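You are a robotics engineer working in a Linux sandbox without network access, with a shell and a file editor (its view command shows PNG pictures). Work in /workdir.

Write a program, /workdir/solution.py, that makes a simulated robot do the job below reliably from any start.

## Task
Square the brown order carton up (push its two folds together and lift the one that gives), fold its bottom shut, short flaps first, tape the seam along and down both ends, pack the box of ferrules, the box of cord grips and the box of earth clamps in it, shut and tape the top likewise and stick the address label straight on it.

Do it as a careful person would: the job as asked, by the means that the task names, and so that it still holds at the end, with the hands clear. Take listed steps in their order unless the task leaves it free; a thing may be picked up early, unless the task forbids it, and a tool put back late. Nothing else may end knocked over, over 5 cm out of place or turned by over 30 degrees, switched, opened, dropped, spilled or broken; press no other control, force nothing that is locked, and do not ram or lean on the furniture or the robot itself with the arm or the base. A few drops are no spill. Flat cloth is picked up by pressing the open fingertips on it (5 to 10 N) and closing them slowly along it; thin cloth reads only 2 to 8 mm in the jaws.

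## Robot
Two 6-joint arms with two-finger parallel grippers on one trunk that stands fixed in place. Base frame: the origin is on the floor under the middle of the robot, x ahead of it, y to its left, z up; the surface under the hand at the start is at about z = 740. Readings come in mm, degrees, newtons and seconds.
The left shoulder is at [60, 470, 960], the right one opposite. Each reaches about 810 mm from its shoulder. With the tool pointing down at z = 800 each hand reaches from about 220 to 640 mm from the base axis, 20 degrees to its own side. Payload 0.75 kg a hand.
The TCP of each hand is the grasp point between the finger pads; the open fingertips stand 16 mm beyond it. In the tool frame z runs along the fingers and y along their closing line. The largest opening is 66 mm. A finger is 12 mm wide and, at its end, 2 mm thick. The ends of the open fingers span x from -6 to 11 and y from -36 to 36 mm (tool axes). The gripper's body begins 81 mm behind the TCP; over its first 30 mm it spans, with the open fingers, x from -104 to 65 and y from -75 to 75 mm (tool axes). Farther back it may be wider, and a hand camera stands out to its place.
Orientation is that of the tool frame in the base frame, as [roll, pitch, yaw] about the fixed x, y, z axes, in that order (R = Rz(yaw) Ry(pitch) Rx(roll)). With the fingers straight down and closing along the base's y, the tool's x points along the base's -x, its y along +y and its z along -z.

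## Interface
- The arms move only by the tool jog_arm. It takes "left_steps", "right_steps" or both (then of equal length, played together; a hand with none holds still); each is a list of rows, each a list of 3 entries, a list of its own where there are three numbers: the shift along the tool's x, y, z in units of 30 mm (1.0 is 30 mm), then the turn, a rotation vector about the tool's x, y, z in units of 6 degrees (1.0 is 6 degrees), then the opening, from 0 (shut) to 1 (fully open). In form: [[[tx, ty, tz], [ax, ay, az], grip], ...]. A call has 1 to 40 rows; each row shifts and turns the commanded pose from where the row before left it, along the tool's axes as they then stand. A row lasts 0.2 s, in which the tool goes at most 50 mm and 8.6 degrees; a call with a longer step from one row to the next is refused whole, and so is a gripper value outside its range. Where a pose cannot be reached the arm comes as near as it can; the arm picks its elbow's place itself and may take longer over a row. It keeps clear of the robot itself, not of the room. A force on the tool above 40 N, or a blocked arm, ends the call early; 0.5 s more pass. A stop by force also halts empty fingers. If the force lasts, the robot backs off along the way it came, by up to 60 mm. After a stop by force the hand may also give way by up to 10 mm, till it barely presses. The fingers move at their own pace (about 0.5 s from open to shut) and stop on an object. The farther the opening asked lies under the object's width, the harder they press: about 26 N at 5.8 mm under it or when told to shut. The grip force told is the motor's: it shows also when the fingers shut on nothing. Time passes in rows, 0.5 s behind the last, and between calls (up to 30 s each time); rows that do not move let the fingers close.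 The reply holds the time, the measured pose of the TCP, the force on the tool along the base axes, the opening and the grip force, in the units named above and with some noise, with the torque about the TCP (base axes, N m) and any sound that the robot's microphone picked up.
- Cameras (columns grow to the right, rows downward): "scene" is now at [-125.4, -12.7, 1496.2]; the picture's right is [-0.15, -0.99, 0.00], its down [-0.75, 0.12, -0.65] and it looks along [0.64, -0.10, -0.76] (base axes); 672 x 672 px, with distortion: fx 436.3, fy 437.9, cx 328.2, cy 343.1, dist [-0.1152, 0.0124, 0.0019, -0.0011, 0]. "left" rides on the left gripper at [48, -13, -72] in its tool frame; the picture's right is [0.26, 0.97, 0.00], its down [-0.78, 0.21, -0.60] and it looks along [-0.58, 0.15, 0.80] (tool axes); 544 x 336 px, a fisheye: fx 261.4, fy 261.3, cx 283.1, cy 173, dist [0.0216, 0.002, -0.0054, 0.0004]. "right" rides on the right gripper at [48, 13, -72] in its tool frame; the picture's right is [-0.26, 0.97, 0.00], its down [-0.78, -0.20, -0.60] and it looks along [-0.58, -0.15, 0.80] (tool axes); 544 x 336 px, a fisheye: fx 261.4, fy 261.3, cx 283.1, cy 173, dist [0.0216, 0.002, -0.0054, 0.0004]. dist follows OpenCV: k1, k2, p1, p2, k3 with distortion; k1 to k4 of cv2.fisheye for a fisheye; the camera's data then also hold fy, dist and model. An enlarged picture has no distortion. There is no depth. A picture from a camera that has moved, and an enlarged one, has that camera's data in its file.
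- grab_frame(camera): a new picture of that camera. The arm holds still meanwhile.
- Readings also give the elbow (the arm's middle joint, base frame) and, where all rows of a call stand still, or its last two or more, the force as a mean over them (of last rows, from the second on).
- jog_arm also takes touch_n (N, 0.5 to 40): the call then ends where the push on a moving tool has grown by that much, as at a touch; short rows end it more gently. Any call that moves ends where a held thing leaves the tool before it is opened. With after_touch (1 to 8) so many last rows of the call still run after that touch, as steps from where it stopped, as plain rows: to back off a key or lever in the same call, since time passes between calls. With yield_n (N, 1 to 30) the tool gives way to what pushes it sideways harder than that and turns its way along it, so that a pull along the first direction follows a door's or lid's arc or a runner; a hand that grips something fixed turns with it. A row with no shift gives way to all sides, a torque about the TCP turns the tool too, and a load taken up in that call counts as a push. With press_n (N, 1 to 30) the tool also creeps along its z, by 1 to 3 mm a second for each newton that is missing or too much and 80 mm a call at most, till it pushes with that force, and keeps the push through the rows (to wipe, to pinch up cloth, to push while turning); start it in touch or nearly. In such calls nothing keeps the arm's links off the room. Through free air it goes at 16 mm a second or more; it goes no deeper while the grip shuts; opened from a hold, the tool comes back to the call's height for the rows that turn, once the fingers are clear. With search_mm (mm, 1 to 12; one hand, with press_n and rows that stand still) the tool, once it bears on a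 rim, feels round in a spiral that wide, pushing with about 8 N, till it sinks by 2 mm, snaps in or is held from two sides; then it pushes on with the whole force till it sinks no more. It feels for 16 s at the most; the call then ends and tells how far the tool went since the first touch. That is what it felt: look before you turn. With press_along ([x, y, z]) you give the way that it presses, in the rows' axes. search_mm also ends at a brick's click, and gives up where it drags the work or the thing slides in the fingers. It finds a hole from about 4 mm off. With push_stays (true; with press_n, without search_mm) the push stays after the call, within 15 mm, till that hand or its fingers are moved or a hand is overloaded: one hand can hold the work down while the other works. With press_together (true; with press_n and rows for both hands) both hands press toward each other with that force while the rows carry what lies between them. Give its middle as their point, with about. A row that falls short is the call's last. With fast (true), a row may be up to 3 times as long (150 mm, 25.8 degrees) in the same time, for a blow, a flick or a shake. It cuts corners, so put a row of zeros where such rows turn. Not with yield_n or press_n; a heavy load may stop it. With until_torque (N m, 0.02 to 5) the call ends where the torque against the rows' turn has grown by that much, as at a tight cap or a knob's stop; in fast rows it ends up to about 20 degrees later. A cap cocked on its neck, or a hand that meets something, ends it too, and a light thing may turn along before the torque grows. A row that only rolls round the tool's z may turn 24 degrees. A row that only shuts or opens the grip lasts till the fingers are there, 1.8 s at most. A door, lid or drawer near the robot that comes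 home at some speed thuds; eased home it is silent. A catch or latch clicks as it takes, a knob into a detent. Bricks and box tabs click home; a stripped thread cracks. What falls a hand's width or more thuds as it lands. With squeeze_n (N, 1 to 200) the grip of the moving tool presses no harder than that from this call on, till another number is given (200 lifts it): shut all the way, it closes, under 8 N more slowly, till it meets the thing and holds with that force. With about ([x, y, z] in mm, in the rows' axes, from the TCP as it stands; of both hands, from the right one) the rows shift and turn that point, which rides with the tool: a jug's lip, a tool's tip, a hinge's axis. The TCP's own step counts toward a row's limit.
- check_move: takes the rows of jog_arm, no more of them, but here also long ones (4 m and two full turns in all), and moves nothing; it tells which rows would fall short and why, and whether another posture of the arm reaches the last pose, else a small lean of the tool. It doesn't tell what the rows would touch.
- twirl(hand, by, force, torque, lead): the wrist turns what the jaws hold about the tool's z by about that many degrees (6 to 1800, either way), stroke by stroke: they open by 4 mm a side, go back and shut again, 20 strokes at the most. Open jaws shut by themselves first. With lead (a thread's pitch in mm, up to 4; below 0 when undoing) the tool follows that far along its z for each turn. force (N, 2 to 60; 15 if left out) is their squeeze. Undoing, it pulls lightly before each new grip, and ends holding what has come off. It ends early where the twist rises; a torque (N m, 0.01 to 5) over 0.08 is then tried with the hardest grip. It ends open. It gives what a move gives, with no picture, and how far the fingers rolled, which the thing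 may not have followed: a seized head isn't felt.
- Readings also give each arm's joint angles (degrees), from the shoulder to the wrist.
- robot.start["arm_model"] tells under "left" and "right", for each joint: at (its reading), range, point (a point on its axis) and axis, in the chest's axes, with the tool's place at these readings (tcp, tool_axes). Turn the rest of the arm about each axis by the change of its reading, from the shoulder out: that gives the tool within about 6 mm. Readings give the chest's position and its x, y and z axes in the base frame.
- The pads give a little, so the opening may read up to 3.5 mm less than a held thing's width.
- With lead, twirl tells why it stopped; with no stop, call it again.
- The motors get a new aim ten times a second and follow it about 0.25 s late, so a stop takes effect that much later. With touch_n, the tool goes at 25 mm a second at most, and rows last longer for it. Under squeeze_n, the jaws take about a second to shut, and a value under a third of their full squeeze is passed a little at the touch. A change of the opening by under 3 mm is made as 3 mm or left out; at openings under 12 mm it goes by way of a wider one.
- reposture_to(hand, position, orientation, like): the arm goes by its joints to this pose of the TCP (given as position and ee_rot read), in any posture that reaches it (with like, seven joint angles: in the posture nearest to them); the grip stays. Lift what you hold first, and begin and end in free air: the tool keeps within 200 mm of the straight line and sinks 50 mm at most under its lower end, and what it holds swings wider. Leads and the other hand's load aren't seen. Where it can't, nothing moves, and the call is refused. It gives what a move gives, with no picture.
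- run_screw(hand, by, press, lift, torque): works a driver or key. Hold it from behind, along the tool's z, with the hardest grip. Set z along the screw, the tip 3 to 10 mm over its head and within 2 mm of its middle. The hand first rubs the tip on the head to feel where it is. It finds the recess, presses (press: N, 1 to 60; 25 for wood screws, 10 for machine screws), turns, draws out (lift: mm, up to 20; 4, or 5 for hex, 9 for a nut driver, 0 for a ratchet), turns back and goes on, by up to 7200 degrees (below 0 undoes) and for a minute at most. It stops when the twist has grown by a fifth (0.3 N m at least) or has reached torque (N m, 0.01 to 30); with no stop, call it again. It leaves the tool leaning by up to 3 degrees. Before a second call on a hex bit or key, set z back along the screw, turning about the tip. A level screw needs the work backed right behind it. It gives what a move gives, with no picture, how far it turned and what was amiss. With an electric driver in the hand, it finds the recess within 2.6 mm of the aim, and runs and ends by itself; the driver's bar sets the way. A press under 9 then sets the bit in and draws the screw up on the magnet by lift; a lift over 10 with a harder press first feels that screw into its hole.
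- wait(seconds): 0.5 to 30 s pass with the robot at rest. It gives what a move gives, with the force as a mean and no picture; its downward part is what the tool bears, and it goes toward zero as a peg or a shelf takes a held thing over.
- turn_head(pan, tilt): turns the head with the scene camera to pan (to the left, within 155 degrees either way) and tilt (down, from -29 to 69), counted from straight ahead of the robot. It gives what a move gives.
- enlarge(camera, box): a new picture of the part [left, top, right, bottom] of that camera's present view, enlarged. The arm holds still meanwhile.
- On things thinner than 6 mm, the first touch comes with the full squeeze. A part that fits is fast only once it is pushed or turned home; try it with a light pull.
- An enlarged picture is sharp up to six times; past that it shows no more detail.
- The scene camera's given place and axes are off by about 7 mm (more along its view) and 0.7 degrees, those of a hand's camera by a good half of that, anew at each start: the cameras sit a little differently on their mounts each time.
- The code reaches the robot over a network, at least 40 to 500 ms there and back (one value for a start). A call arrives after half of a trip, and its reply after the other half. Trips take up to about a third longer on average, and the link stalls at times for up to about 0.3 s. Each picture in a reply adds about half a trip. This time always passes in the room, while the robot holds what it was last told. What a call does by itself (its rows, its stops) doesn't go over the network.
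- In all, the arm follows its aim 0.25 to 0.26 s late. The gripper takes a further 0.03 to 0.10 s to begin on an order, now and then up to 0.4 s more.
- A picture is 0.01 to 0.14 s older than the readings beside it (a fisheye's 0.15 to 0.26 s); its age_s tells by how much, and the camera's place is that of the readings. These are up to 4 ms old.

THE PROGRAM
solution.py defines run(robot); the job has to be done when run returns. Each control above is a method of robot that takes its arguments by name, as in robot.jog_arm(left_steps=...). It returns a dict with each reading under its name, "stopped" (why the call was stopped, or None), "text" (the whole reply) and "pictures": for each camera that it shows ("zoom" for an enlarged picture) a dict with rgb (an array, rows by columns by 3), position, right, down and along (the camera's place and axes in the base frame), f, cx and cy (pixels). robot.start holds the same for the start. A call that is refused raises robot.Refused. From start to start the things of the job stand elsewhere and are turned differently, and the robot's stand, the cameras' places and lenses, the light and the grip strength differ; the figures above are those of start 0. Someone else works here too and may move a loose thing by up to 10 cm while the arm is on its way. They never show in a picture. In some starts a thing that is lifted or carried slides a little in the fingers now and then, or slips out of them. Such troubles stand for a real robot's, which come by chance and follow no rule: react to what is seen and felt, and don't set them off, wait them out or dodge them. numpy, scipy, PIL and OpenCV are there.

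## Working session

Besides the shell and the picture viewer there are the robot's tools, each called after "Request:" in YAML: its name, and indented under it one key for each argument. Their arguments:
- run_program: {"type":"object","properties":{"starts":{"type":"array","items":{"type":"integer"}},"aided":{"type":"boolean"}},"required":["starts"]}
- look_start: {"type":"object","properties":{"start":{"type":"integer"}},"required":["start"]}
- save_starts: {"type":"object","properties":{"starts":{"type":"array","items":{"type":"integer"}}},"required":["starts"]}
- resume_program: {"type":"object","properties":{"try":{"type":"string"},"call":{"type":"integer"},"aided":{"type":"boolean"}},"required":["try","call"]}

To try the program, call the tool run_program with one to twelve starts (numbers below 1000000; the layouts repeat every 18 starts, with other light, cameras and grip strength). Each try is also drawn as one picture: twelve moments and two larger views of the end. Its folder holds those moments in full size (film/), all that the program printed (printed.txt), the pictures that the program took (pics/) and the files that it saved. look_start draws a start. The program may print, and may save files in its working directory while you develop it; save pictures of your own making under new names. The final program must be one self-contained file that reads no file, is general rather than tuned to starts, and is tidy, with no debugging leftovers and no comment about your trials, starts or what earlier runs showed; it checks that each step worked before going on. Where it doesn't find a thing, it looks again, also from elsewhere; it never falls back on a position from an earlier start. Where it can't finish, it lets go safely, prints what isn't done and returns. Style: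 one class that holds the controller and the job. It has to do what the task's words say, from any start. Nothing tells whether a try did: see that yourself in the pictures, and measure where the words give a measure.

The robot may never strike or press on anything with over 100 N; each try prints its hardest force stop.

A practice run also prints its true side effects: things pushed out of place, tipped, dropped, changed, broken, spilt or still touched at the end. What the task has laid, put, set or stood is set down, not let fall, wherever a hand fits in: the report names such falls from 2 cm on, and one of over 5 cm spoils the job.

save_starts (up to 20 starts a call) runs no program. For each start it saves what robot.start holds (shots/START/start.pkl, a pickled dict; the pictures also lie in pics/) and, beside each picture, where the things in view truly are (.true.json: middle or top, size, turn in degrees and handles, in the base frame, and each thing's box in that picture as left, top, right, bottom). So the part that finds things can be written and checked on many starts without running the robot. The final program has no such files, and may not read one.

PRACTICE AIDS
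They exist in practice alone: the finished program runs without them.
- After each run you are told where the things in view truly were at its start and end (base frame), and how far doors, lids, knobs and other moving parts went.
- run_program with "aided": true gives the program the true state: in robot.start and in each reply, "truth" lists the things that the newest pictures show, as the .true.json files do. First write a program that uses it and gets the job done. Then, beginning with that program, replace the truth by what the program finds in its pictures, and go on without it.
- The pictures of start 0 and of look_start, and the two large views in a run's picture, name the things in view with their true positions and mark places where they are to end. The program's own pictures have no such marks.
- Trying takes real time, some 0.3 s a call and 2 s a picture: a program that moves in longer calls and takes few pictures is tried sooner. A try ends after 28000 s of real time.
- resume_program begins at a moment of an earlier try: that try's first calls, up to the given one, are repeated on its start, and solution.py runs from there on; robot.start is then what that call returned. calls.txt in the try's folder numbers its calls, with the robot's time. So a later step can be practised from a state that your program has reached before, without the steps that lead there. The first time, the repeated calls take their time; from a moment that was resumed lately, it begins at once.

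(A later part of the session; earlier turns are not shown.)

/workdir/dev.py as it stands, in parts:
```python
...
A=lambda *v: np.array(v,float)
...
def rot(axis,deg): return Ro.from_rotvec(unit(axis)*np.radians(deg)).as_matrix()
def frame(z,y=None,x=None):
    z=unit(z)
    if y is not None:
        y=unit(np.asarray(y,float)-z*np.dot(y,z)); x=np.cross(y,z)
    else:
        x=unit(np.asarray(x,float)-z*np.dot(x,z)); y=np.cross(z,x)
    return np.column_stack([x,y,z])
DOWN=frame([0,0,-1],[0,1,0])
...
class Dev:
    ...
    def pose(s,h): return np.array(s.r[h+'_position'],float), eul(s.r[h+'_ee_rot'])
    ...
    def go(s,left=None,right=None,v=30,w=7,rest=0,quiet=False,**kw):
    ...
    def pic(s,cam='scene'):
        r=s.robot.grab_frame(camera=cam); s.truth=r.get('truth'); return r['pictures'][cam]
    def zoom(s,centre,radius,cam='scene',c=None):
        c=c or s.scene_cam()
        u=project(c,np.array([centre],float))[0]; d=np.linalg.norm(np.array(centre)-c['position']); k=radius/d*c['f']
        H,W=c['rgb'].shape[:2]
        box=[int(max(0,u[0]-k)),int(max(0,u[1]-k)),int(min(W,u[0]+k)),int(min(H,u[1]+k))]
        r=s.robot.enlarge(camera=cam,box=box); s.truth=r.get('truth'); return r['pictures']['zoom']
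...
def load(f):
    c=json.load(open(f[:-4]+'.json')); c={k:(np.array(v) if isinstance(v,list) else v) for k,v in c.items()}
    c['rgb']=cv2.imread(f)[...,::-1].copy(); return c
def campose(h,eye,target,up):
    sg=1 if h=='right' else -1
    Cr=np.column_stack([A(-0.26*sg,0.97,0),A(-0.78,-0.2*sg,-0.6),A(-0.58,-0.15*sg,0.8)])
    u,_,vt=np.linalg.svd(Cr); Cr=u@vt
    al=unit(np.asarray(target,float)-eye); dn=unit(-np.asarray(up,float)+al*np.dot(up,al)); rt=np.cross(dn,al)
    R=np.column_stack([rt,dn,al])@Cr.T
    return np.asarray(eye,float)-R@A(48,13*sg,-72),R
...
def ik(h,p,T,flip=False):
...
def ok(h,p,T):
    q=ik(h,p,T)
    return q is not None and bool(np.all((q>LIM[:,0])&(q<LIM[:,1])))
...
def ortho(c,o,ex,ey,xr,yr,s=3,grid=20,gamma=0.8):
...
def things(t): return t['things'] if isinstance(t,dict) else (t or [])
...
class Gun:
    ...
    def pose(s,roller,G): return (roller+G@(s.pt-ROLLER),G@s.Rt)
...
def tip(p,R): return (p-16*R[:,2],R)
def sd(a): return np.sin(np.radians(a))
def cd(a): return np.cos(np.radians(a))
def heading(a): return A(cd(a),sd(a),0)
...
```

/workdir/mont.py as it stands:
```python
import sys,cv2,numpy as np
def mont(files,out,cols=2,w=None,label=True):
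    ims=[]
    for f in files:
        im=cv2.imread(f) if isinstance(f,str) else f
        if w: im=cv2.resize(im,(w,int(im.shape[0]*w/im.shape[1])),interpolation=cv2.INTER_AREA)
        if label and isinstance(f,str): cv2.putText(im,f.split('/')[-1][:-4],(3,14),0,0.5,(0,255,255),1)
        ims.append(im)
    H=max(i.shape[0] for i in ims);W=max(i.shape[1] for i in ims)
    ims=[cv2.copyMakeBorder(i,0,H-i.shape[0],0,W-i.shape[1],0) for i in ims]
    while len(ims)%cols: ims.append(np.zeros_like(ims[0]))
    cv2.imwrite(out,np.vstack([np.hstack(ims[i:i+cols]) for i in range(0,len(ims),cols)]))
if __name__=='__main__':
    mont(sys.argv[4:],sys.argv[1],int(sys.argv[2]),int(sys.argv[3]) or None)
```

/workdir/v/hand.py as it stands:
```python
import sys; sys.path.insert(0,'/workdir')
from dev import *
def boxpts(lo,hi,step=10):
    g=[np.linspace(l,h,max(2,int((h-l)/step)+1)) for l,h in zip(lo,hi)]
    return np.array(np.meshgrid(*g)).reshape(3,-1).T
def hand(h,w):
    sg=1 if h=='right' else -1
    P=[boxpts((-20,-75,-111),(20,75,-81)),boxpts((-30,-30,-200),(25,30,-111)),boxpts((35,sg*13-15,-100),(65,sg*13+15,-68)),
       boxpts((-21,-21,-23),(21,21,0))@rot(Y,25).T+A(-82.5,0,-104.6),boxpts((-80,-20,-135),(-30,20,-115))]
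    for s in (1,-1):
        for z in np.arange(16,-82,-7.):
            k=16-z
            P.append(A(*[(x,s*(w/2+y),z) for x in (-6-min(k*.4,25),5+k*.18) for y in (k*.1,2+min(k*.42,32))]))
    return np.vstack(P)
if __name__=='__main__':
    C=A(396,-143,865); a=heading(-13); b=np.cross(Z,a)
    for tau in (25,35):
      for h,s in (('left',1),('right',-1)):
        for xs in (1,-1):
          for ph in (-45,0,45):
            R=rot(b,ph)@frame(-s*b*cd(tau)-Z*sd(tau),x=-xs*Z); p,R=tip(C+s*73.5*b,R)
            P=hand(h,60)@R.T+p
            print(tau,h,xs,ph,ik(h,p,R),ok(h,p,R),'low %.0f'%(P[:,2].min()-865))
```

Request:
run_program:
  starts: [3]
  aided: true

```text
start 3: the program ran to its end; ended at 32 s after 11 calls; force stops 0; side effects: none; picture: runs/075_start3/film.png
truly, at the start (base frame, mm): brown order carton middle [385.0, -100.0, 742.0], turned -75.0 degrees; box of ferrules middle [299.0, 115.0, 765.0], turned -87.0 degrees; brown order carton inside top [337.0, -113.0, 813.0], turned -75.0 degrees; box of cord grips middle [391.0, 115.0, 766.0], turned -94.0 degrees; box of earth clamps middle [483.0, 115.0, 764.0], turned -88.0 degrees; address label middle [470.0, 266.0, 815.0], turned -87.0 degrees; order tray middle [391.0, 115.0, 745.0], turned -90.0 degrees; brown order carton left bottom flap middle [293.0, -93.0, 748.0], turned to 0.0 degrees (shut 90.0, open 0.0); brown order carton front bottom flap middle [297.0, -124.0, 742.0], turned to 0.0 degrees (shut 90.0, open 0.0); brown order carton left wall middle [377.0, -71.0, 748.0], turned to 2.0 degrees (shut 90.0, open 0.0); label feeder middle [503.0, 268.0, 777.0], turned -87.0 degrees; brown order carton left top flap middle [462.0, -48.0, 748.0], turned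 to 0.0 degrees (shut 90.0, open 0.0); brown order carton back bottom flap middle [333.0, -259.0, 751.0], turned to 0.0 degrees (shut 90.0, open 0.0); brown order carton front top flap middle [473.0, -76.0, 742.0], turned to 0.0 degrees (shut 90.0, open 0.0); brown order carton back wall middle [421.0, -235.0, 751.0], turned to 178.0 degrees (shut 90.0, open 0.0); brown order carton back top flap middle [510.0, -211.0, 751.0], turned to 0.0 degrees (shut 90.0, open 0.0)
truly, at the end (base frame, mm): brown order carton middle [385.0, -100.0, 742.0], turned -75.0 degrees; box of ferrules middle [299.0, 115.0, 765.0], turned -87.0 degrees; brown order carton inside top [337.0, -113.0, 813.0], turned -75.0 degrees; box of cord grips middle [391.0, 115.0, 766.0], turned -94.0 degrees; box of earth clamps middle [483.0, 115.0, 764.0], turned -88.0 degrees; address label middle [470.0, 266.0, 815.0], turned -87.0 degrees; brown order carton left bottom flap middle [293.0, -93.0, 748.0], turned to 0.0 degrees (shut 90.0, open 0.0); brown order carton front bottom flap middle [297.0, -124.0, 742.0], turned to 0.0 degrees (shut 90.0, open 0.0); order tray middle [391.0, 115.0, 745.0], turned -90.0 degrees; brown order carton left wall middle [377.0, -71.0, 748.0], turned to 2.0 degrees (shut 90.0, open 0.0); brown order carton back bottom flap middle [333.0, -259.0, 751.0], turned to 0.0 degrees (shut 90.0, open 0.0); brown order carton back wall middle [421.0, -235.0, 751.0], turned to 178.0 degrees (shut 90.0, open 0.0); label feeder middle [503.0, 268.0, 777.0], turned -87.0 degrees; brown order carton left top flap middle [462.0, -48.0, 748.0], turned to 0.0 degrees (shut 90.0, open 0.0); brown order carton front top flap middle [473.0, -76.0, 742.0], turned to 0.0 degrees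 (shut 90.0, open 0.0); brown order carton back top flap middle [510.0, -211.0, 751.0], turned to 0.0 degrees (shut 90.0, open 0.0)
truly, parts that move: brown order carton left bottom flap turns from 90 (shut) to 0 (open) degrees: 0 at the start, 0 to 0 on the way, 0 at the end; brown order carton front bottom flap turns from 90 (shut) to 0 (open) degrees: 0 at the start, 0 to 0 on the way, 0 at the end; brown order carton left wall turns from 90 (shut) to 0 (open) degrees: 2 at the start, 2 to 2 on the way, 2 at the end; brown order carton left top flap turns from 90 (shut) to 0 (open) degrees: 0 at the start, 0 to 0 on the way, 0 at the end; brown order carton back bottom flap turns from 90 (shut) to 0 (open) degrees: 0 at the start, 0 to 0 on the way, 0 at the end; brown order carton front top flap turns from 90 (shut) to 0 (open) degrees: 0 at the start, 0 to 0 on the way, 0 at the end; brown order carton back wall turns from 90 (shut) to 0 (open) degrees: 178 at the start, 178 to 178 on the way, 178 at the end; brown order carton back top flap turns from 90 (shut) to 0 (open) degrees: 0 at the start, 0 to 0 on the way, 0 at the end
t8 R p [ 362.9  -54.7 1074.8] err [ 0.9  0.6 -5.2] [-0.3  0.2 -0.1] F [ 5.9  4.5 -2.6] w 66.0 0.0 q [ 44   5 121 138  44  73]
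t13 R p [ 362.5  -55.1 1073.7] err [ 0.5  0.2 -6.3] [-0.8  0.1 -0.1] F [ 2.   2.6 -2.3] w 66.0 0.0 q [ 44   5 121 138  44 164]
t16 R p [ 362.5  -55.  1074.4] err [ 0.5  0.3 -5.6] [-0.6  0.3 -0.1] F [ 2.4  1.9 -2.7] w 0.0 15.1 q [ 44   5 121 138  44 164]
t32 R p [ 267.6 -129.6 1005.6] err [-0.7 -0.5  1.5] [ 0.1 -0.  -0.3] F [-6.2 -4.3 -1.3] w 49.2 0.0 q [  42   19   84   35   98 -121]
```

```bash
cd /workdir; python3 - <<'E'
from dev import *
o=pickle.load(open('v/hand.pkl','rb')); ims=[]
for k,(c,(p,R),w) in enumerate(o):
    ex=R[:,0] if k==0 else R[:,1]
    ims.append(ortho(c,p,-R[:,2],ex,(-30,230),(-130,110),s=3,grid=20,gamma=.55))
cv2.imwrite('v/m.png',np.vstack([np.hstack(ims[:2]),np.hstack(ims[2:])]))
E
```

```text
(no output)
```

View /workdir/v/m.png

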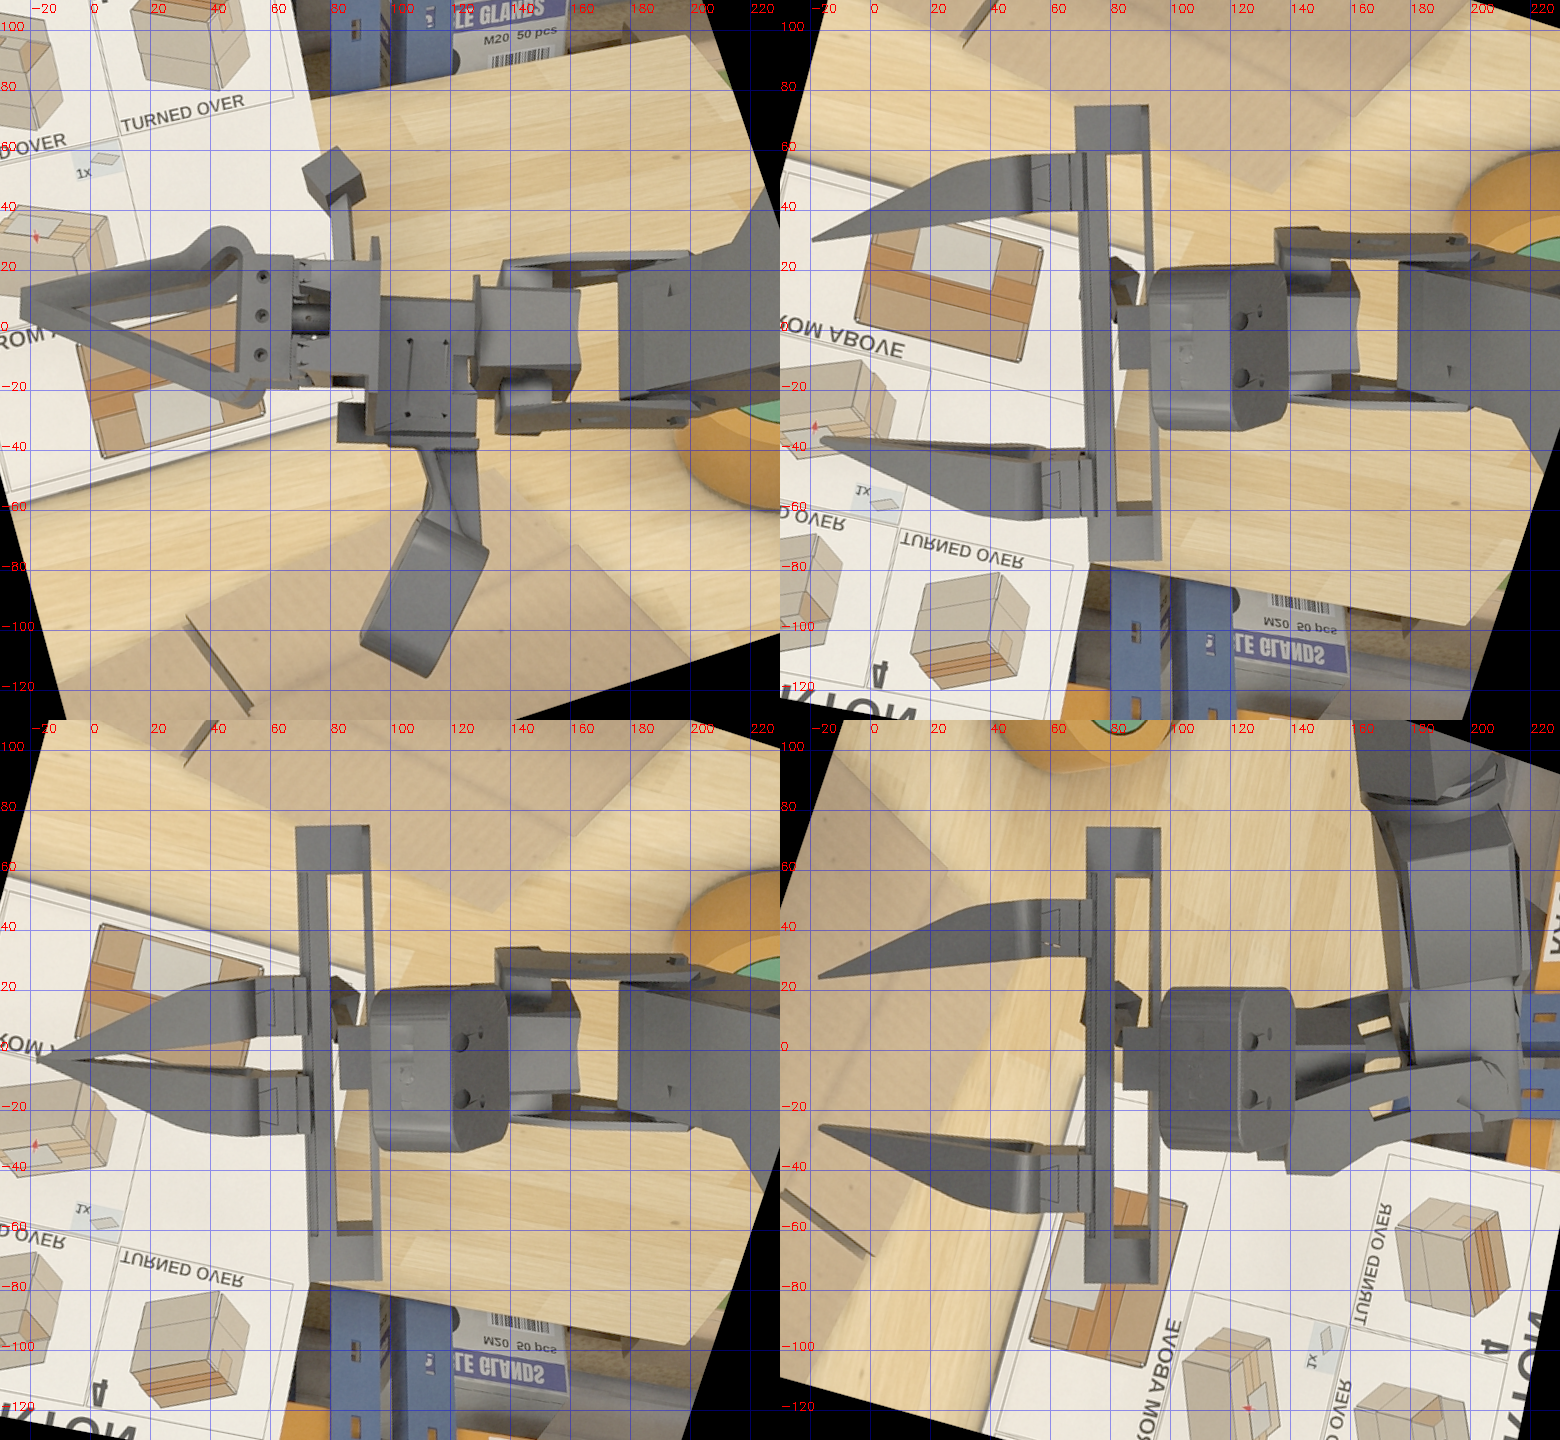

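```bash
cd /workdir
tail -2 runs/074_start3/calls.txt
cat > solution.py <<'E'
import sys; sys.path.insert(0,'/workdir')
from dev import *
def run(robot):
    d=Dev(robot)
    def look():
        d.zoom(A(360,-30,830),250); T={x['name'].replace('brown order carton','').strip():x for x in things(d.truth)}
        f=A(*T['']['centre']); a=heading(T['']['yaw']); b=np.cross(Z,a); C=f-72*b; C[2]=740
        print('  C',C[:2],T['']['yaw'],[(k[7:10],(np.array([a,b,Z])@(A(*x['centre'])-C)).round().tolist(),x['yaw'],x['tilt']) for k,x in T.items() if k.startswith('box')],{k[:6]:v['now'] for k,v in T.items() if 'top flap' in k and abs(v['now'])>2})
        return C,a,b,T
    d.go(left=(d.cmd['left'][0]+A(0,120,120),None),quiet=True)
    C,a,b,T=look()
    R=frame(b*cd(42)-Z*sd(42),x=Z); R2=frame(Y*cd(42)-Z*sd(42),x=Z)
    d.go(right=(d.cmd['right'][0]+A(0,-30,80),None),quiet=True)
    d.goq(right=tip(C-100*b+100*Z,R)+(1,),quiet=True)
    d.go(right=[tip(C-90*b+60*Z,R),tip(A(330,-45-74,800),R2)],v=8,rest=2,quiet=True)
    d.go(right=[tip(A(330,-150,800),R2),tip(A(330,-300,950),R2)],v=20,quiet=True)
    for name,slot in (('ferrules',-1),('cord grips',1),('earth clamps',0)):
        C,a,b,T=look(); x=T['box of '+name]; c=A(*x['centre']); L,W,H=x['size']; e1=heading(x['yaw']); e1*=np.sign(e1[1])
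        Rg=frame(-Z*cd(34)-e1*sd(34),x=e1); off=L/2-28
        P=c-off*e1+(H/2-16)*Z
        d.goq(left=tip(P-110*Rg[:,2],Rg)+(1,),quiet=True); d.pic('left')
        d.go(left=[tip(P-40*Rg[:,2],Rg)],v=12,rest=2,quiet=True); d.pic('left')
        d.go(left=[tip(P,Rg),None,(None,None,0),None,None],v=8,rest=3); d.pic('left')
        d.go(left=[tip(P+200*Z,Rg)],v=12,rest=2); d.pic('left'); look()
        R=rot(b,-slot*19)@frame(-Z*cd(26)-b*sd(26),x=b)
        Q=C+slot*(100-W/2-12)*a-36*b
        Q0=C+slot*35*a-(off)*b
        d.go(left=[tip(Q0+240*Z,R)],v=15,w=4,rest=2,quiet=True); d.pic('left')
        d.go(left=[tip(Q0+190*Z,R),tip(Q+140*Z,R),tip(Q+85*Z,R)],v=8,rest=2); look()
        d.go(left=[tip(Q+(52 if slot else 42)*Z,R)],v=5,rest=2); look(); d.pic('left')
        d.go(left=[(None,None,min(1,(W+10)/66)),None,None],rest=2,quiet=True)
        d.go(left=[tip(Q+100*Z-slot*5*a,R),tip(Q+220*Z-slot*25*a,R)],v=10,quiet=True)
    d.go(left=(d.cmd['left'][0]+A(0,150,30),None),quiet=True); look()
E
```

```text
296 550.4 s jog_arm
297 550.7 s enlarge
```

Request:
resume_program:
  try: "074_start3"
  call: 297
  aided: true

```text
start 3: the program ran to its end; ended at 683 s after 67 calls; force stops 1, the hardest at 40 N; side effects: oc good2 was dropped, not set down; box of ferrules was let fall 3 cm into its place; box of earth clamps was let fall 10 cm into its place; picture: runs/076_start3/film.png
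truly, at the start (base frame, mm): brown order carton middle [385.0, -100.0, 742.0], turned -75.0 degrees; box of ferrules middle [299.0, 115.0, 765.0], turned -87.0 degrees; brown order carton inside top [337.0, -113.0, 813.0], turned -75.0 degrees; box of cord grips middle [391.0, 115.0, 766.0], turned -94.0 degrees; box of earth clamps middle [483.0, 115.0, 764.0], turned -88.0 degrees; address label middle [470.0, 266.0, 815.0], turned -87.0 degrees; order tray middle [391.0, 115.0, 745.0], turned -90.0 degrees; brown order carton left bottom flap middle [293.0, -93.0, 748.0], turned to 0.0 degrees (shut 90.0, open 0.0); brown order carton front bottom flap middle [297.0, -124.0, 742.0], turned to 0.0 degrees (shut 90.0, open 0.0); brown order carton left wall middle [377.0, -71.0, 748.0], turned to 2.0 degrees (shut 90.0, open 0.0); label feeder middle [503.0, 268.0, 777.0], turned -87.0 degrees; brown order carton left top flap middle [462.0, -48.0, 748.0], turned to 0.0 degrees (shut 90.0, open 0.0); brown order carton back bottom flap middle [333.0, -259.0, 751.0], turned to 0.0 degrees (shut 90.0, open 0.0); brown order carton front top flap middle [473.0, -76.0, 742.0], turned to 0.0 degrees (shut 90.0, open 0.0); brown order carton back wall middle [421.0, -235.0, 751.0], turned to 178.0 degrees (shut 90.0, open 0.0); brown order carton back top flap middle [510.0, -211.0, 751.0], turned to 0.0 degrees (shut 90.0, open 0.0)
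truly, at the end (base frame, mm): brown order carton middle [409.0, -19.0, 797.0], turned -6.0 degrees; box of ferrules middle [352.0, -66.0, 772.0], turned -96.0 degrees; box of cord grips middle [409.0, 109.0, 766.0], turned -93.0 degrees; box of earth clamps middle [237.0, -69.0, 764.0], turned -100.0 degrees; address label middle [470.0, 266.0, 815.0], turned -87.0 degrees; brown order carton front top flap middle [409.0, -19.0, 889.0], turned to -1.2 degrees (shut 90.0, open 0.0); brown order carton back top flap middle [398.0, -162.0, 889.0], turned to 0.2 degrees (shut 90.0, open 0.0); brown order carton left top flap middle [331.0, -83.0, 870.0], turned to 54.9 degrees (shut 90.0, open 0.0); brown order carton back wall middle [398.0, -163.0, 797.0], turned to 91.4 degrees (shut 90.0, open 0.0); brown order carton left wall middle [302.0, -81.0, 797.0], turned to 88.6 degrees (shut 90.0, open 0.0); order tray middle [391.0, 115.0, 745.0], turned -90.0 degrees; brown order carton right top flap middle [506.0, -101.0, 885.0], turned to -1.1 degrees (shut 90.0, open 0.0); brown order carton left bottom flap middle [338.0, -84.0, 745.0], turned to 89.7 degrees (shut 90.0, open 0.0); brown order carton back bottom flap middle [402.0, -127.0, 742.0], turned to 90.0 degrees (shut 90.0, open 0.0); brown order carton front bottom flap middle [406.0, -55.0, 742.0], turned to 90.0 degrees (shut 90.0, open 0.0); brown order carton right wall middle [505.0, -101.0, 797.0], turned to 88.6 degrees (shut 90.0, open 0.0)
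truly, parts that move: brown order carton left bottom flap turns from 90 (shut) to 0 (open) degrees: 0 at the start, 0 to 89.9 on the way, 89.7 at the end; brown order carton front bottom flap turns from 90 (shut) to 0 (open) degrees: 0 at the start, 0 to 90.3 on the way, 90 at the end; brown order carton left wall turns from 90 (shut) to 0 (open) degrees: 2 at the start, 2 to 88.9 on the way, 88.6 at the end; brown order carton left top flap turns from 90 (shut) to 0 (open) degrees: 0 at the start, -0.2 to 93.3 on the way, 54.9 at the end; brown order carton back bottom flap turns from 90 (shut) to 0 (open) degrees: 0 at the start, 0 to 90.1 on the way, 90 at the end; brown order carton front top flap turns from 90 (shut) to 0 (open) degrees: 0 at the start, -9.8 to 14.3 on the way, -1.2 at the end; brown order carton back wall turns from 90 (shut) to 0 (open) degrees: 178 at the start, 91.1 to 178 on the way, 91.4 at the end; brown order carton back top flap turns from 90 (shut) to 0 (open) degrees: 0 at the start, -0.9 to 3.9 on the way, 0.2 at the end
10.6 973.5] err [ -1.4   0.1 -12.3] [0.8 1.3 0. ] F [-1.2 -0.5 -4.8] w 0.0 17.3 q [ 36  16  92  34  59 -73]
  C [312.  -61.3] -8.0 [('fer', [-51.0, 19.0, 33.0], -98.0, 90), ('cor', [72.0, 176.0, 26.0], -92.0, 0), ('ear', [145.0, 198.0, 24.0], -88.0, 0)] {'left t': 21.1}
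t634 L p [358.5 -74.2 844.3] err [ 0.5 -2.3  5.7] [-0.2 -0.5 -0.4] F [ 0.8 -2.1  3.4] w 0.0 17.2 q [ 62  42  74  -5  32 -30]
  C [315.5 -57.6] -6.0 [('fer', [-52.0, 19.0, 33.0], -96.0, 90), ('cor', [75.0, 169.0, 26.0], -92.0, 0), ('ear', [149.0, 189.0, 24.0], -88.0, 0)] {'left t': 21.1}
t637 L p [359.6 -75.9 813.6] err [ 1.6 -4.   8. ] [-0.5 -0.5 -0.1] F [-0.2 -1.9  4.6] w 0.0 17.6 q [ 62  45  74  -6  28 -29]
  C [316.7 -57.7] -5.0 [('fer', [-53.0, 20.0, 33.0], -96.0, 90), ('cor', [77.0, 168.0, 26.0], -92.0, 0), ('ear', [151.0, 187.0, 24.0], -88.0, 0)] {}
  C [315.2 -50.9] -3.0 [('fer', [-51.0, 20.0, 33.0], -93.0, 90), ('cor', [85.0, 159.0, 26.0], -92.0, 0), ('ear', [159.0, 174.0, 24.0], -88.0, 0)] {'left t': 20.9}
t654 L p [492.3 104.3 788. ] err [8.7 7.3 6.7] [-0.2 -0.3  1.1] F [-6.5  6.5  6.9] w 48.3 21.7 q [ 31  45  82  44  42 -87]
t659 L p [483.4 100.8 960.9] err [ -0.2   3.8 -20.4] [1.2 1.9 0.1] F [ 1.2  0.  -7.2] w 48.0 21.6 q [ 32  31  70  31  64 -66]
  C [408.2 -99.5] -7.0 [('fer', [-52.0, 20.0, 32.0], -97.0, 90), ('cor', [-25.0, 207.0, 26.0], -93.0, 0), ('ear', [47.0, 215.0, 197.0], -87.0, 2)] {'left t': 21.3}
t670 L p [322.6 -94.9 897.1] err [  8.9 -15.1  57.7] [-5.5 -2.7  0.8] F [-2.3  5.2 29.5] w 48.0 20.8 q [ 61  40  66  19  47 -42]
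  C [ 409.  -109.8] -4.0 [('fer', [-53.0, 20.0, 32.0], -94.0, 90), ('cor', [-15.0, 218.0, 26.0], -93.0, 0), ('ear', [-90.0, 19.0, 150.0], -93.0, 22)] {'left t': 84.5, 'front ': -9.8}
   ! stops so far: 1, the hardest at 40 N | stopped in row 10 (left hand): the force on the tool passed its limit at 40 N (the readings are from after the stop); the commanded pose is now the measured one
t674 L p [ 322.4 -102.1  869.1] err [0. 0. 0.] [0. 0. 0.] F [-2.2  3.3  0.9] w 47.7 21.1 q [ 61  43  66  20  42 -44]
  C [ 410.  -109.8] -4.0 [('fer', [-53.0, 20.0, 32.0], -94.0, 90), ('cor', [-16.0, 218.0, 26.0], -93.0, 0), ('ear', [-92.0, 15.0, 131.0], -94.0, 4)] {'left t': 93.2}
   ! stops so far: 1, the hardest at 40 N
   ! stops so far: 1, the hardest at 40 N
   ! stops so far: 1, the hardest at 40 N
  C [401.5 -90.6] -6.0 [('fer', [-52.0, 19.0, 32.0], -96.0, 90), ('cor', [-13.0, 199.0, 26.0], -93.0, 0), ('ear', [-166.0, 4.0, 24.0], -100.0, 90)] {'left t': 54.9}
```

```bash
cd /workdir; head -22 runs/076_start3/printed.txt | cut -c1-230; ls runs/076_start3/pics/*.png | xargs -n1 basename | tr '\n' ' '; python3 mont.py v/m.png 4 400 $(ls runs/076_start3/pics/*.png | sed -n '3,18p')
```

```text
state restored (0.7000000000000917, '550.4_-21_342.pkl')
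  C [ 326.  -159.8] 4.0 [('fer', [-8.0, 276.0, 25.0], -87.0, 0), ('cor', [84.0, 271.0, 26.0], -95.0, 0), ('ear', [176.0, 263.0, 24.0], -88.0, 0)] {}
  C [323.7 -44. ] -1.0 [('fer', [-28.0, 159.0, 25.0], -87.0, 0), ('cor', [64.0, 161.0, 26.0], -95.0, 0), ('ear', [156.0, 162.0, 24.0], -88.0, 0)] {}
t580 L p [306.2  98.3 791.9] err [ 6.5 -3.7  8.6] [-1.1 -1.   0.5] F [0.2 3.2 8.8] w 51.6 20.5 q [  47   26  121   78   21 -112]
t585 L p [297.2 102.9 974.1] err [-2.5  0.9 -9.2] [ 0.8  1.  -0.3] F [ 0.7 -0.5 -5.6] w 44.4 22.1 q [ 48   2 110  30  45 -57]
  C [323.7 -44. ] -1.0 [('fer', [-28.0, 160.0, 212.0], -97.0, 79), ('cor', [64.0, 161.0, 26.0], -95.0, 0), ('ear', [156.0, 162.0, 24.0], -88.0, 0)] {}
t595 L p [264.3 -79.1 859.3] err [-0.6 -7.1 20.7] [-1.3  0.6  1.6] F [ 1.5 -0.5 15.9] w 43.5 19.6 q [ 60  43  68  35  57 -42]
  C [322.5 -47. ] -2.0 [('fer', [-62.0, -19.0, 94.0], -98.0, 99), ('cor', [63.0, 165.0, 26.0], -95.0, 0), ('ear', [155.0, 167.0, 24.0], -88.0, 0)] {}
t598 L p [284.4 -77.8 841. ] err [19.5 -5.8 35.4] [-2.9 -0.5  3.4] F [ 3.2  5.4 25.8] w 42.9 18.5 q [ 58  45  69  37  54 -45]
  C [304. -44.] 0.0 [('fer', [-25.0, -18.0, 75.0], -95.0, 99), ('cor', [87.0, 160.0, 26.0], -95.0, 0), ('ear', [179.0, 159.0, 24.0], -88.0, 0)] {'left t': 51.0}
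  C [302.7 -42. ] -1.0 [('fer', [-54.0, -17.0, 33.0], -94.0, 90), ('cor', [85.0, 160.0, 26.0], -95.0, 0), ('ear', [177.0, 160.0, 24.0], -88.0, 0)] {'left t': 20.9}
t616 L p [411.2 116.  808.8] err [20.7  5.5 23. ] [-2.5 -2.2  2.2] F [-1.   7.4 21.6] w 57.6 20.9 q [  34   32  103   56   36 -104]
   ! stopped in row 6 (left hand): the held thing left the tool; the commanded pose is now the measured one
t623 L p [389.1 110.6 973.5] err [ -1.4   0.1 -12.3] [0.8 1.3 0. ] F [-1.2 -0.5 -4.8] w 0.0 17.3 q [ 36  16  92  34  59 -73]
  C [312.  -61.3] -8.0 [('fer', [-51.0, 19.0, 33.0], -98.0, 90), ('cor', [72.0, 176.0, 26.0], -92.0, 0), ('ear', [145.0, 198.0, 24.0], -88.0, 0)] {'left t': 21.1}
t634 L p [358.5 -74.2 844.3] err [ 0.5 -2.3  5.7] [-0.2 -0.5 -0.4] F [ 0.8 -2.1  3.4] w 0.0 17.2 q [ 62  42  74  -5  32 -30]
  C [315.5 -57.6] -6.0 [('fer', [-52.0, 19.0, 33.0], -96.0, 90), ('cor', [75.0, 169.0, 26.0], -92.0, 0), ('ear', [149.0, 189.0, 24.0], -88.0, 0)] {'left t': 21.1}
t637 L p [359.6 -75.9 813.6] err [ 1.6 -4.   8. ] [-0.5 -0.5 -0.1] F [-0.2 -1.9  4.6] w 0.0 17.6 q [ 62  45  74  -6  28 -29]
  C [316.7 -57.7] -5.0 [('fer', [-53.0, 20.0, 33.0], -96.0, 90), ('cor', [77.0, 168.0, 26.0], -92.0, 0), ('ear', [151.0, 187.0, 24.0], -88.0, 0)] {}
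  C [315.2 -50.9] -3.0 [('fer', [-51.0, 20.0, 33.0], -93.0, 90), ('cor', [85.0, 159.0, 26.0], -92.0, 0), ('ear', [159.0, 174.0, 24.0], -88.0, 0)] {'left t': 20.9}
t654 L p [492.3 104.3 788. ] err [8.7 7.3 6.7] [-0.2 -0.3  1.1] F [-6.5  6.5  6.9] w 48.3 21.7 q [ 31  45  82  44  42 -87]
t659 L p [483.4 100.8 960.9] err [ -0.2   3.8 -20.4] [1.2 1.9 0.1] F [ 1.2  0.  -7.2] w 48.0 21.6 q [ 32  31  70  31  64 -66]
369_zoom.png 371_scene.png 372_zoom.png 377_zoom.png 379_left.png 381_left.png 383_left.png 386_left.png 387_zoom.png 389_left.png 391_zoom.png 393_zoom.png 394_left.png 397_zoom.png 399_left.png 401_left.png 404_left.png 407_left.png 408_zoom.png 410_left.png 412_zoom.png 414_zoom.png 415_left.png 418_zoom.png 420_left.png 423_left.png 425_left.png 427_left.png 428_zoom.png 430_left.png 432_zoom.png 434_zoom.png 435_left.png 439_zoom.png 
```

View /workdir/v/m.png

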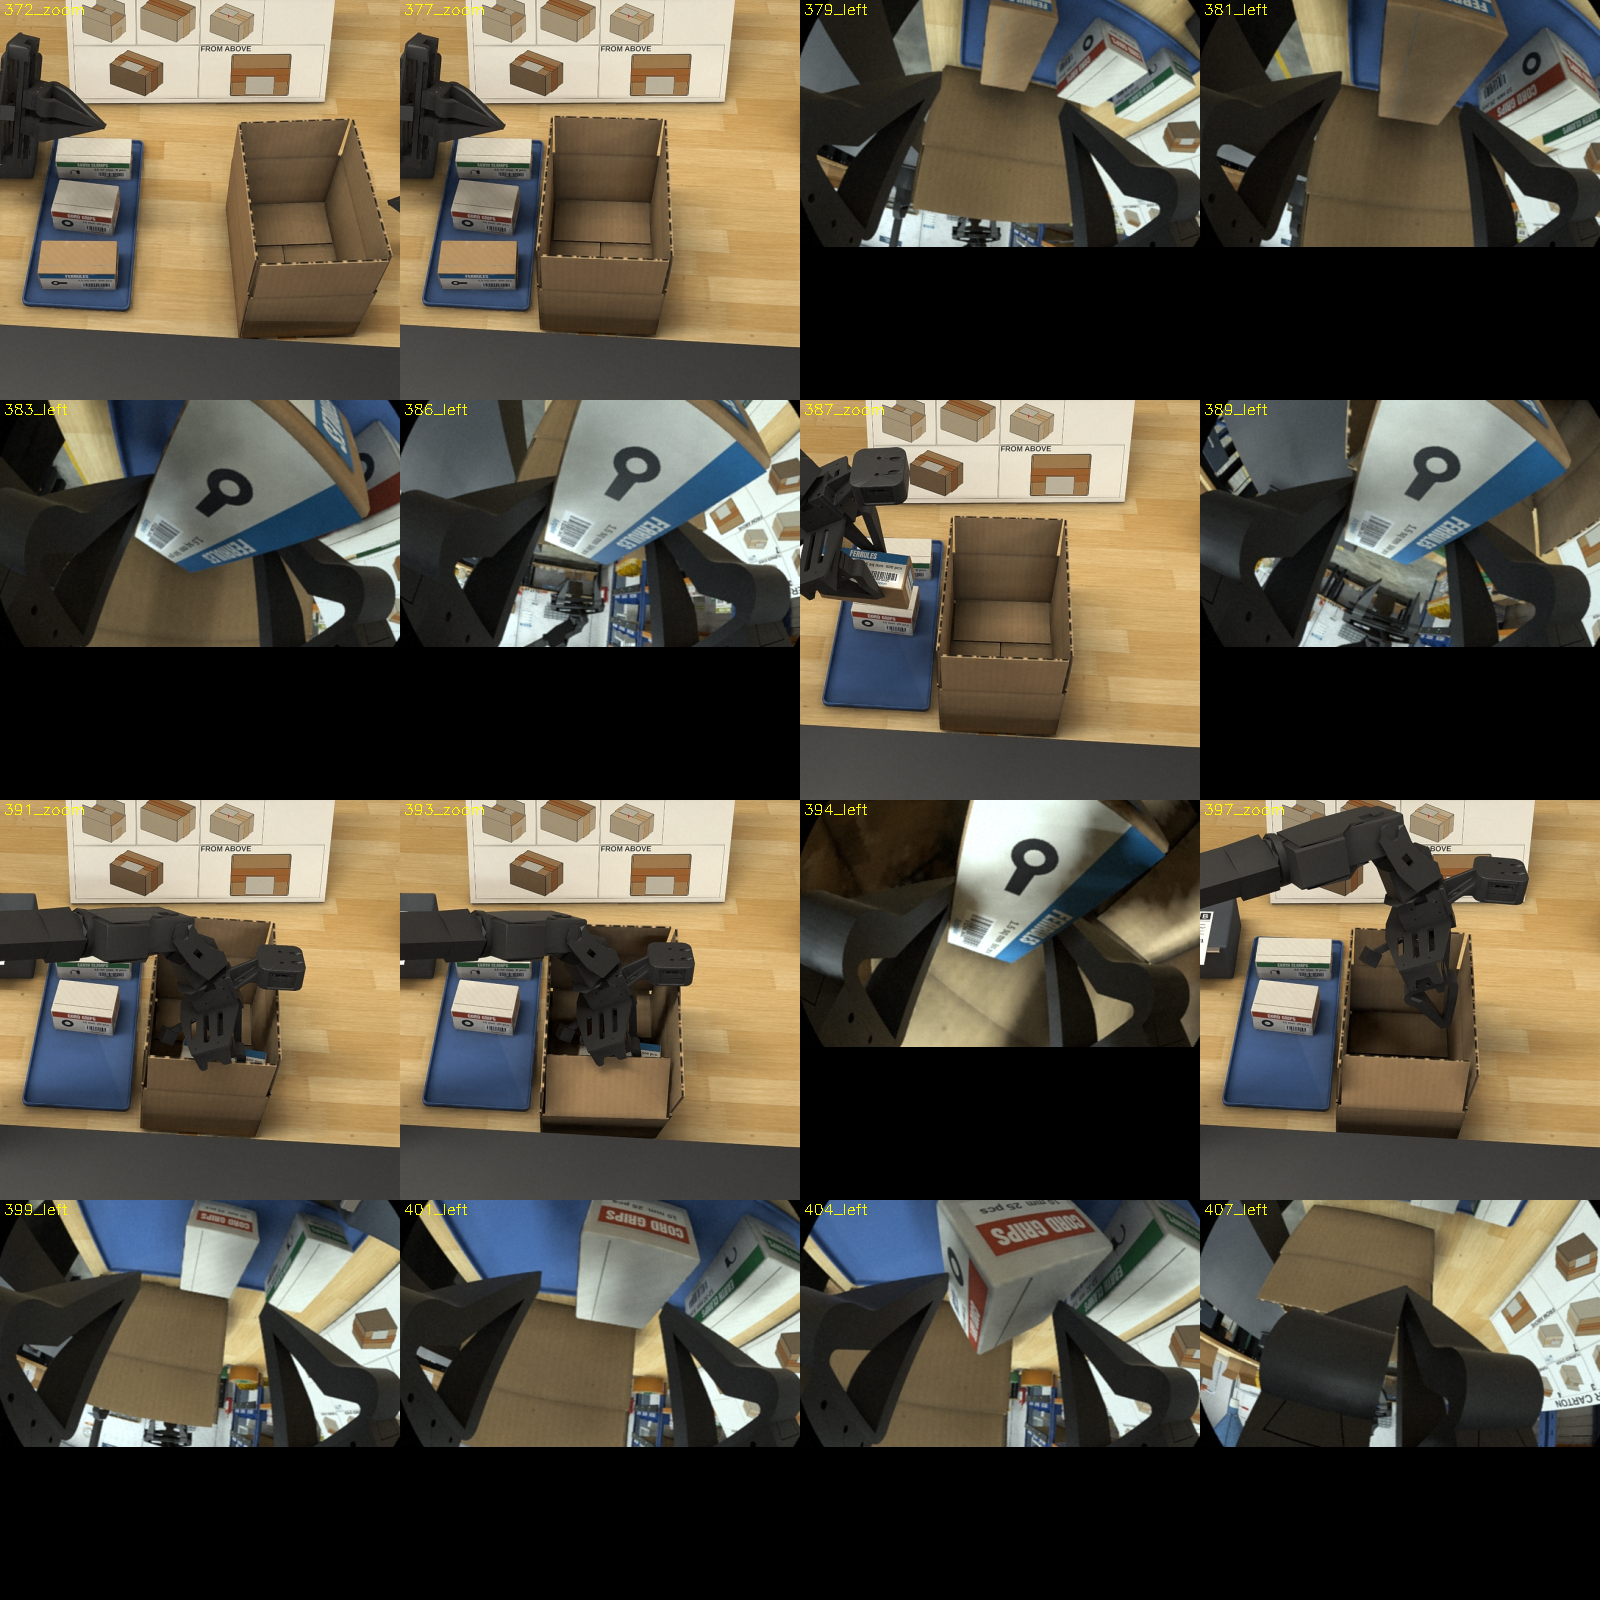

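```bash
cd /workdir
cat > solution.py <<'E'
import sys; sys.path.insert(0,'/workdir'); sys.path.insert(0,'/workdir/v')
from dev import *
from hand import hand
def run(robot):
    d=Dev(robot); rng=np.random.default_rng(5); data=dict(scene=[],hand=[])
    park={'left':(A(250,560,1050),DOWN,1),'right':(A(250,-640,1050),DOWN,1)}
    d.goq(**park,quiet=True,rest=2); c=d.pic(); data['scene'].append(c); data['truth']=d.truth
    for x in (330,540):
        for y in (-520,-290,-60,170,400): data['scene'].append(d.zoom(A(x,y,740),150,c=c))
    for h,sg in (('left',1),('right',-1)):
        H=hand(h,66); n=0
        while n<26:
            eye=A(rng.uniform(230,520),sg*rng.uniform(-180,420),rng.uniform(900,1040))
            al=rot(Z,rng.uniform(0,360))@rot(X,rng.uniform(0,45))@-Z; tg=eye+al*(740-eye[2])/al[2]
            if not(280<tg[0]<560 and -480<tg[1]<350): continue
            p,R=campose(h,eye,tg,heading(rng.uniform(0,360)))
            if not ok(h,p,R): continue
            q=ik(h,p,R)
            if q[4]<15 or abs(q[3])>130 or q[2]<35: continue
            way=d.jway(h,p,R); P=np.vstack([H@w[1].T+w[0] for w in way])
            if P[:,2].min()<855 or P[:,0].max()>590 or (P[:,0]<200).any() and P[P[:,0]<200,2].min()<880: continue
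            d.goq(**{h:(p,R)},quiet=True,rest=3); c=d.pic(h); n+=1
            data['hand'].append((h,c,d.q(h),q,d.pose(h)))
        d.go(**{h:(d.cmd[h][0]*A(1,1,0)+1020*Z,None)},quiet=True) if ok(h,d.cmd[h][0]*A(1,1,0)+1020*Z,d.cmd[h][1]) else 0
        d.goq(**{h:park[h]},quiet=True)
    pickle.dump(data,open('cal.pkl','wb'))
E
```

```text
(no output)
```

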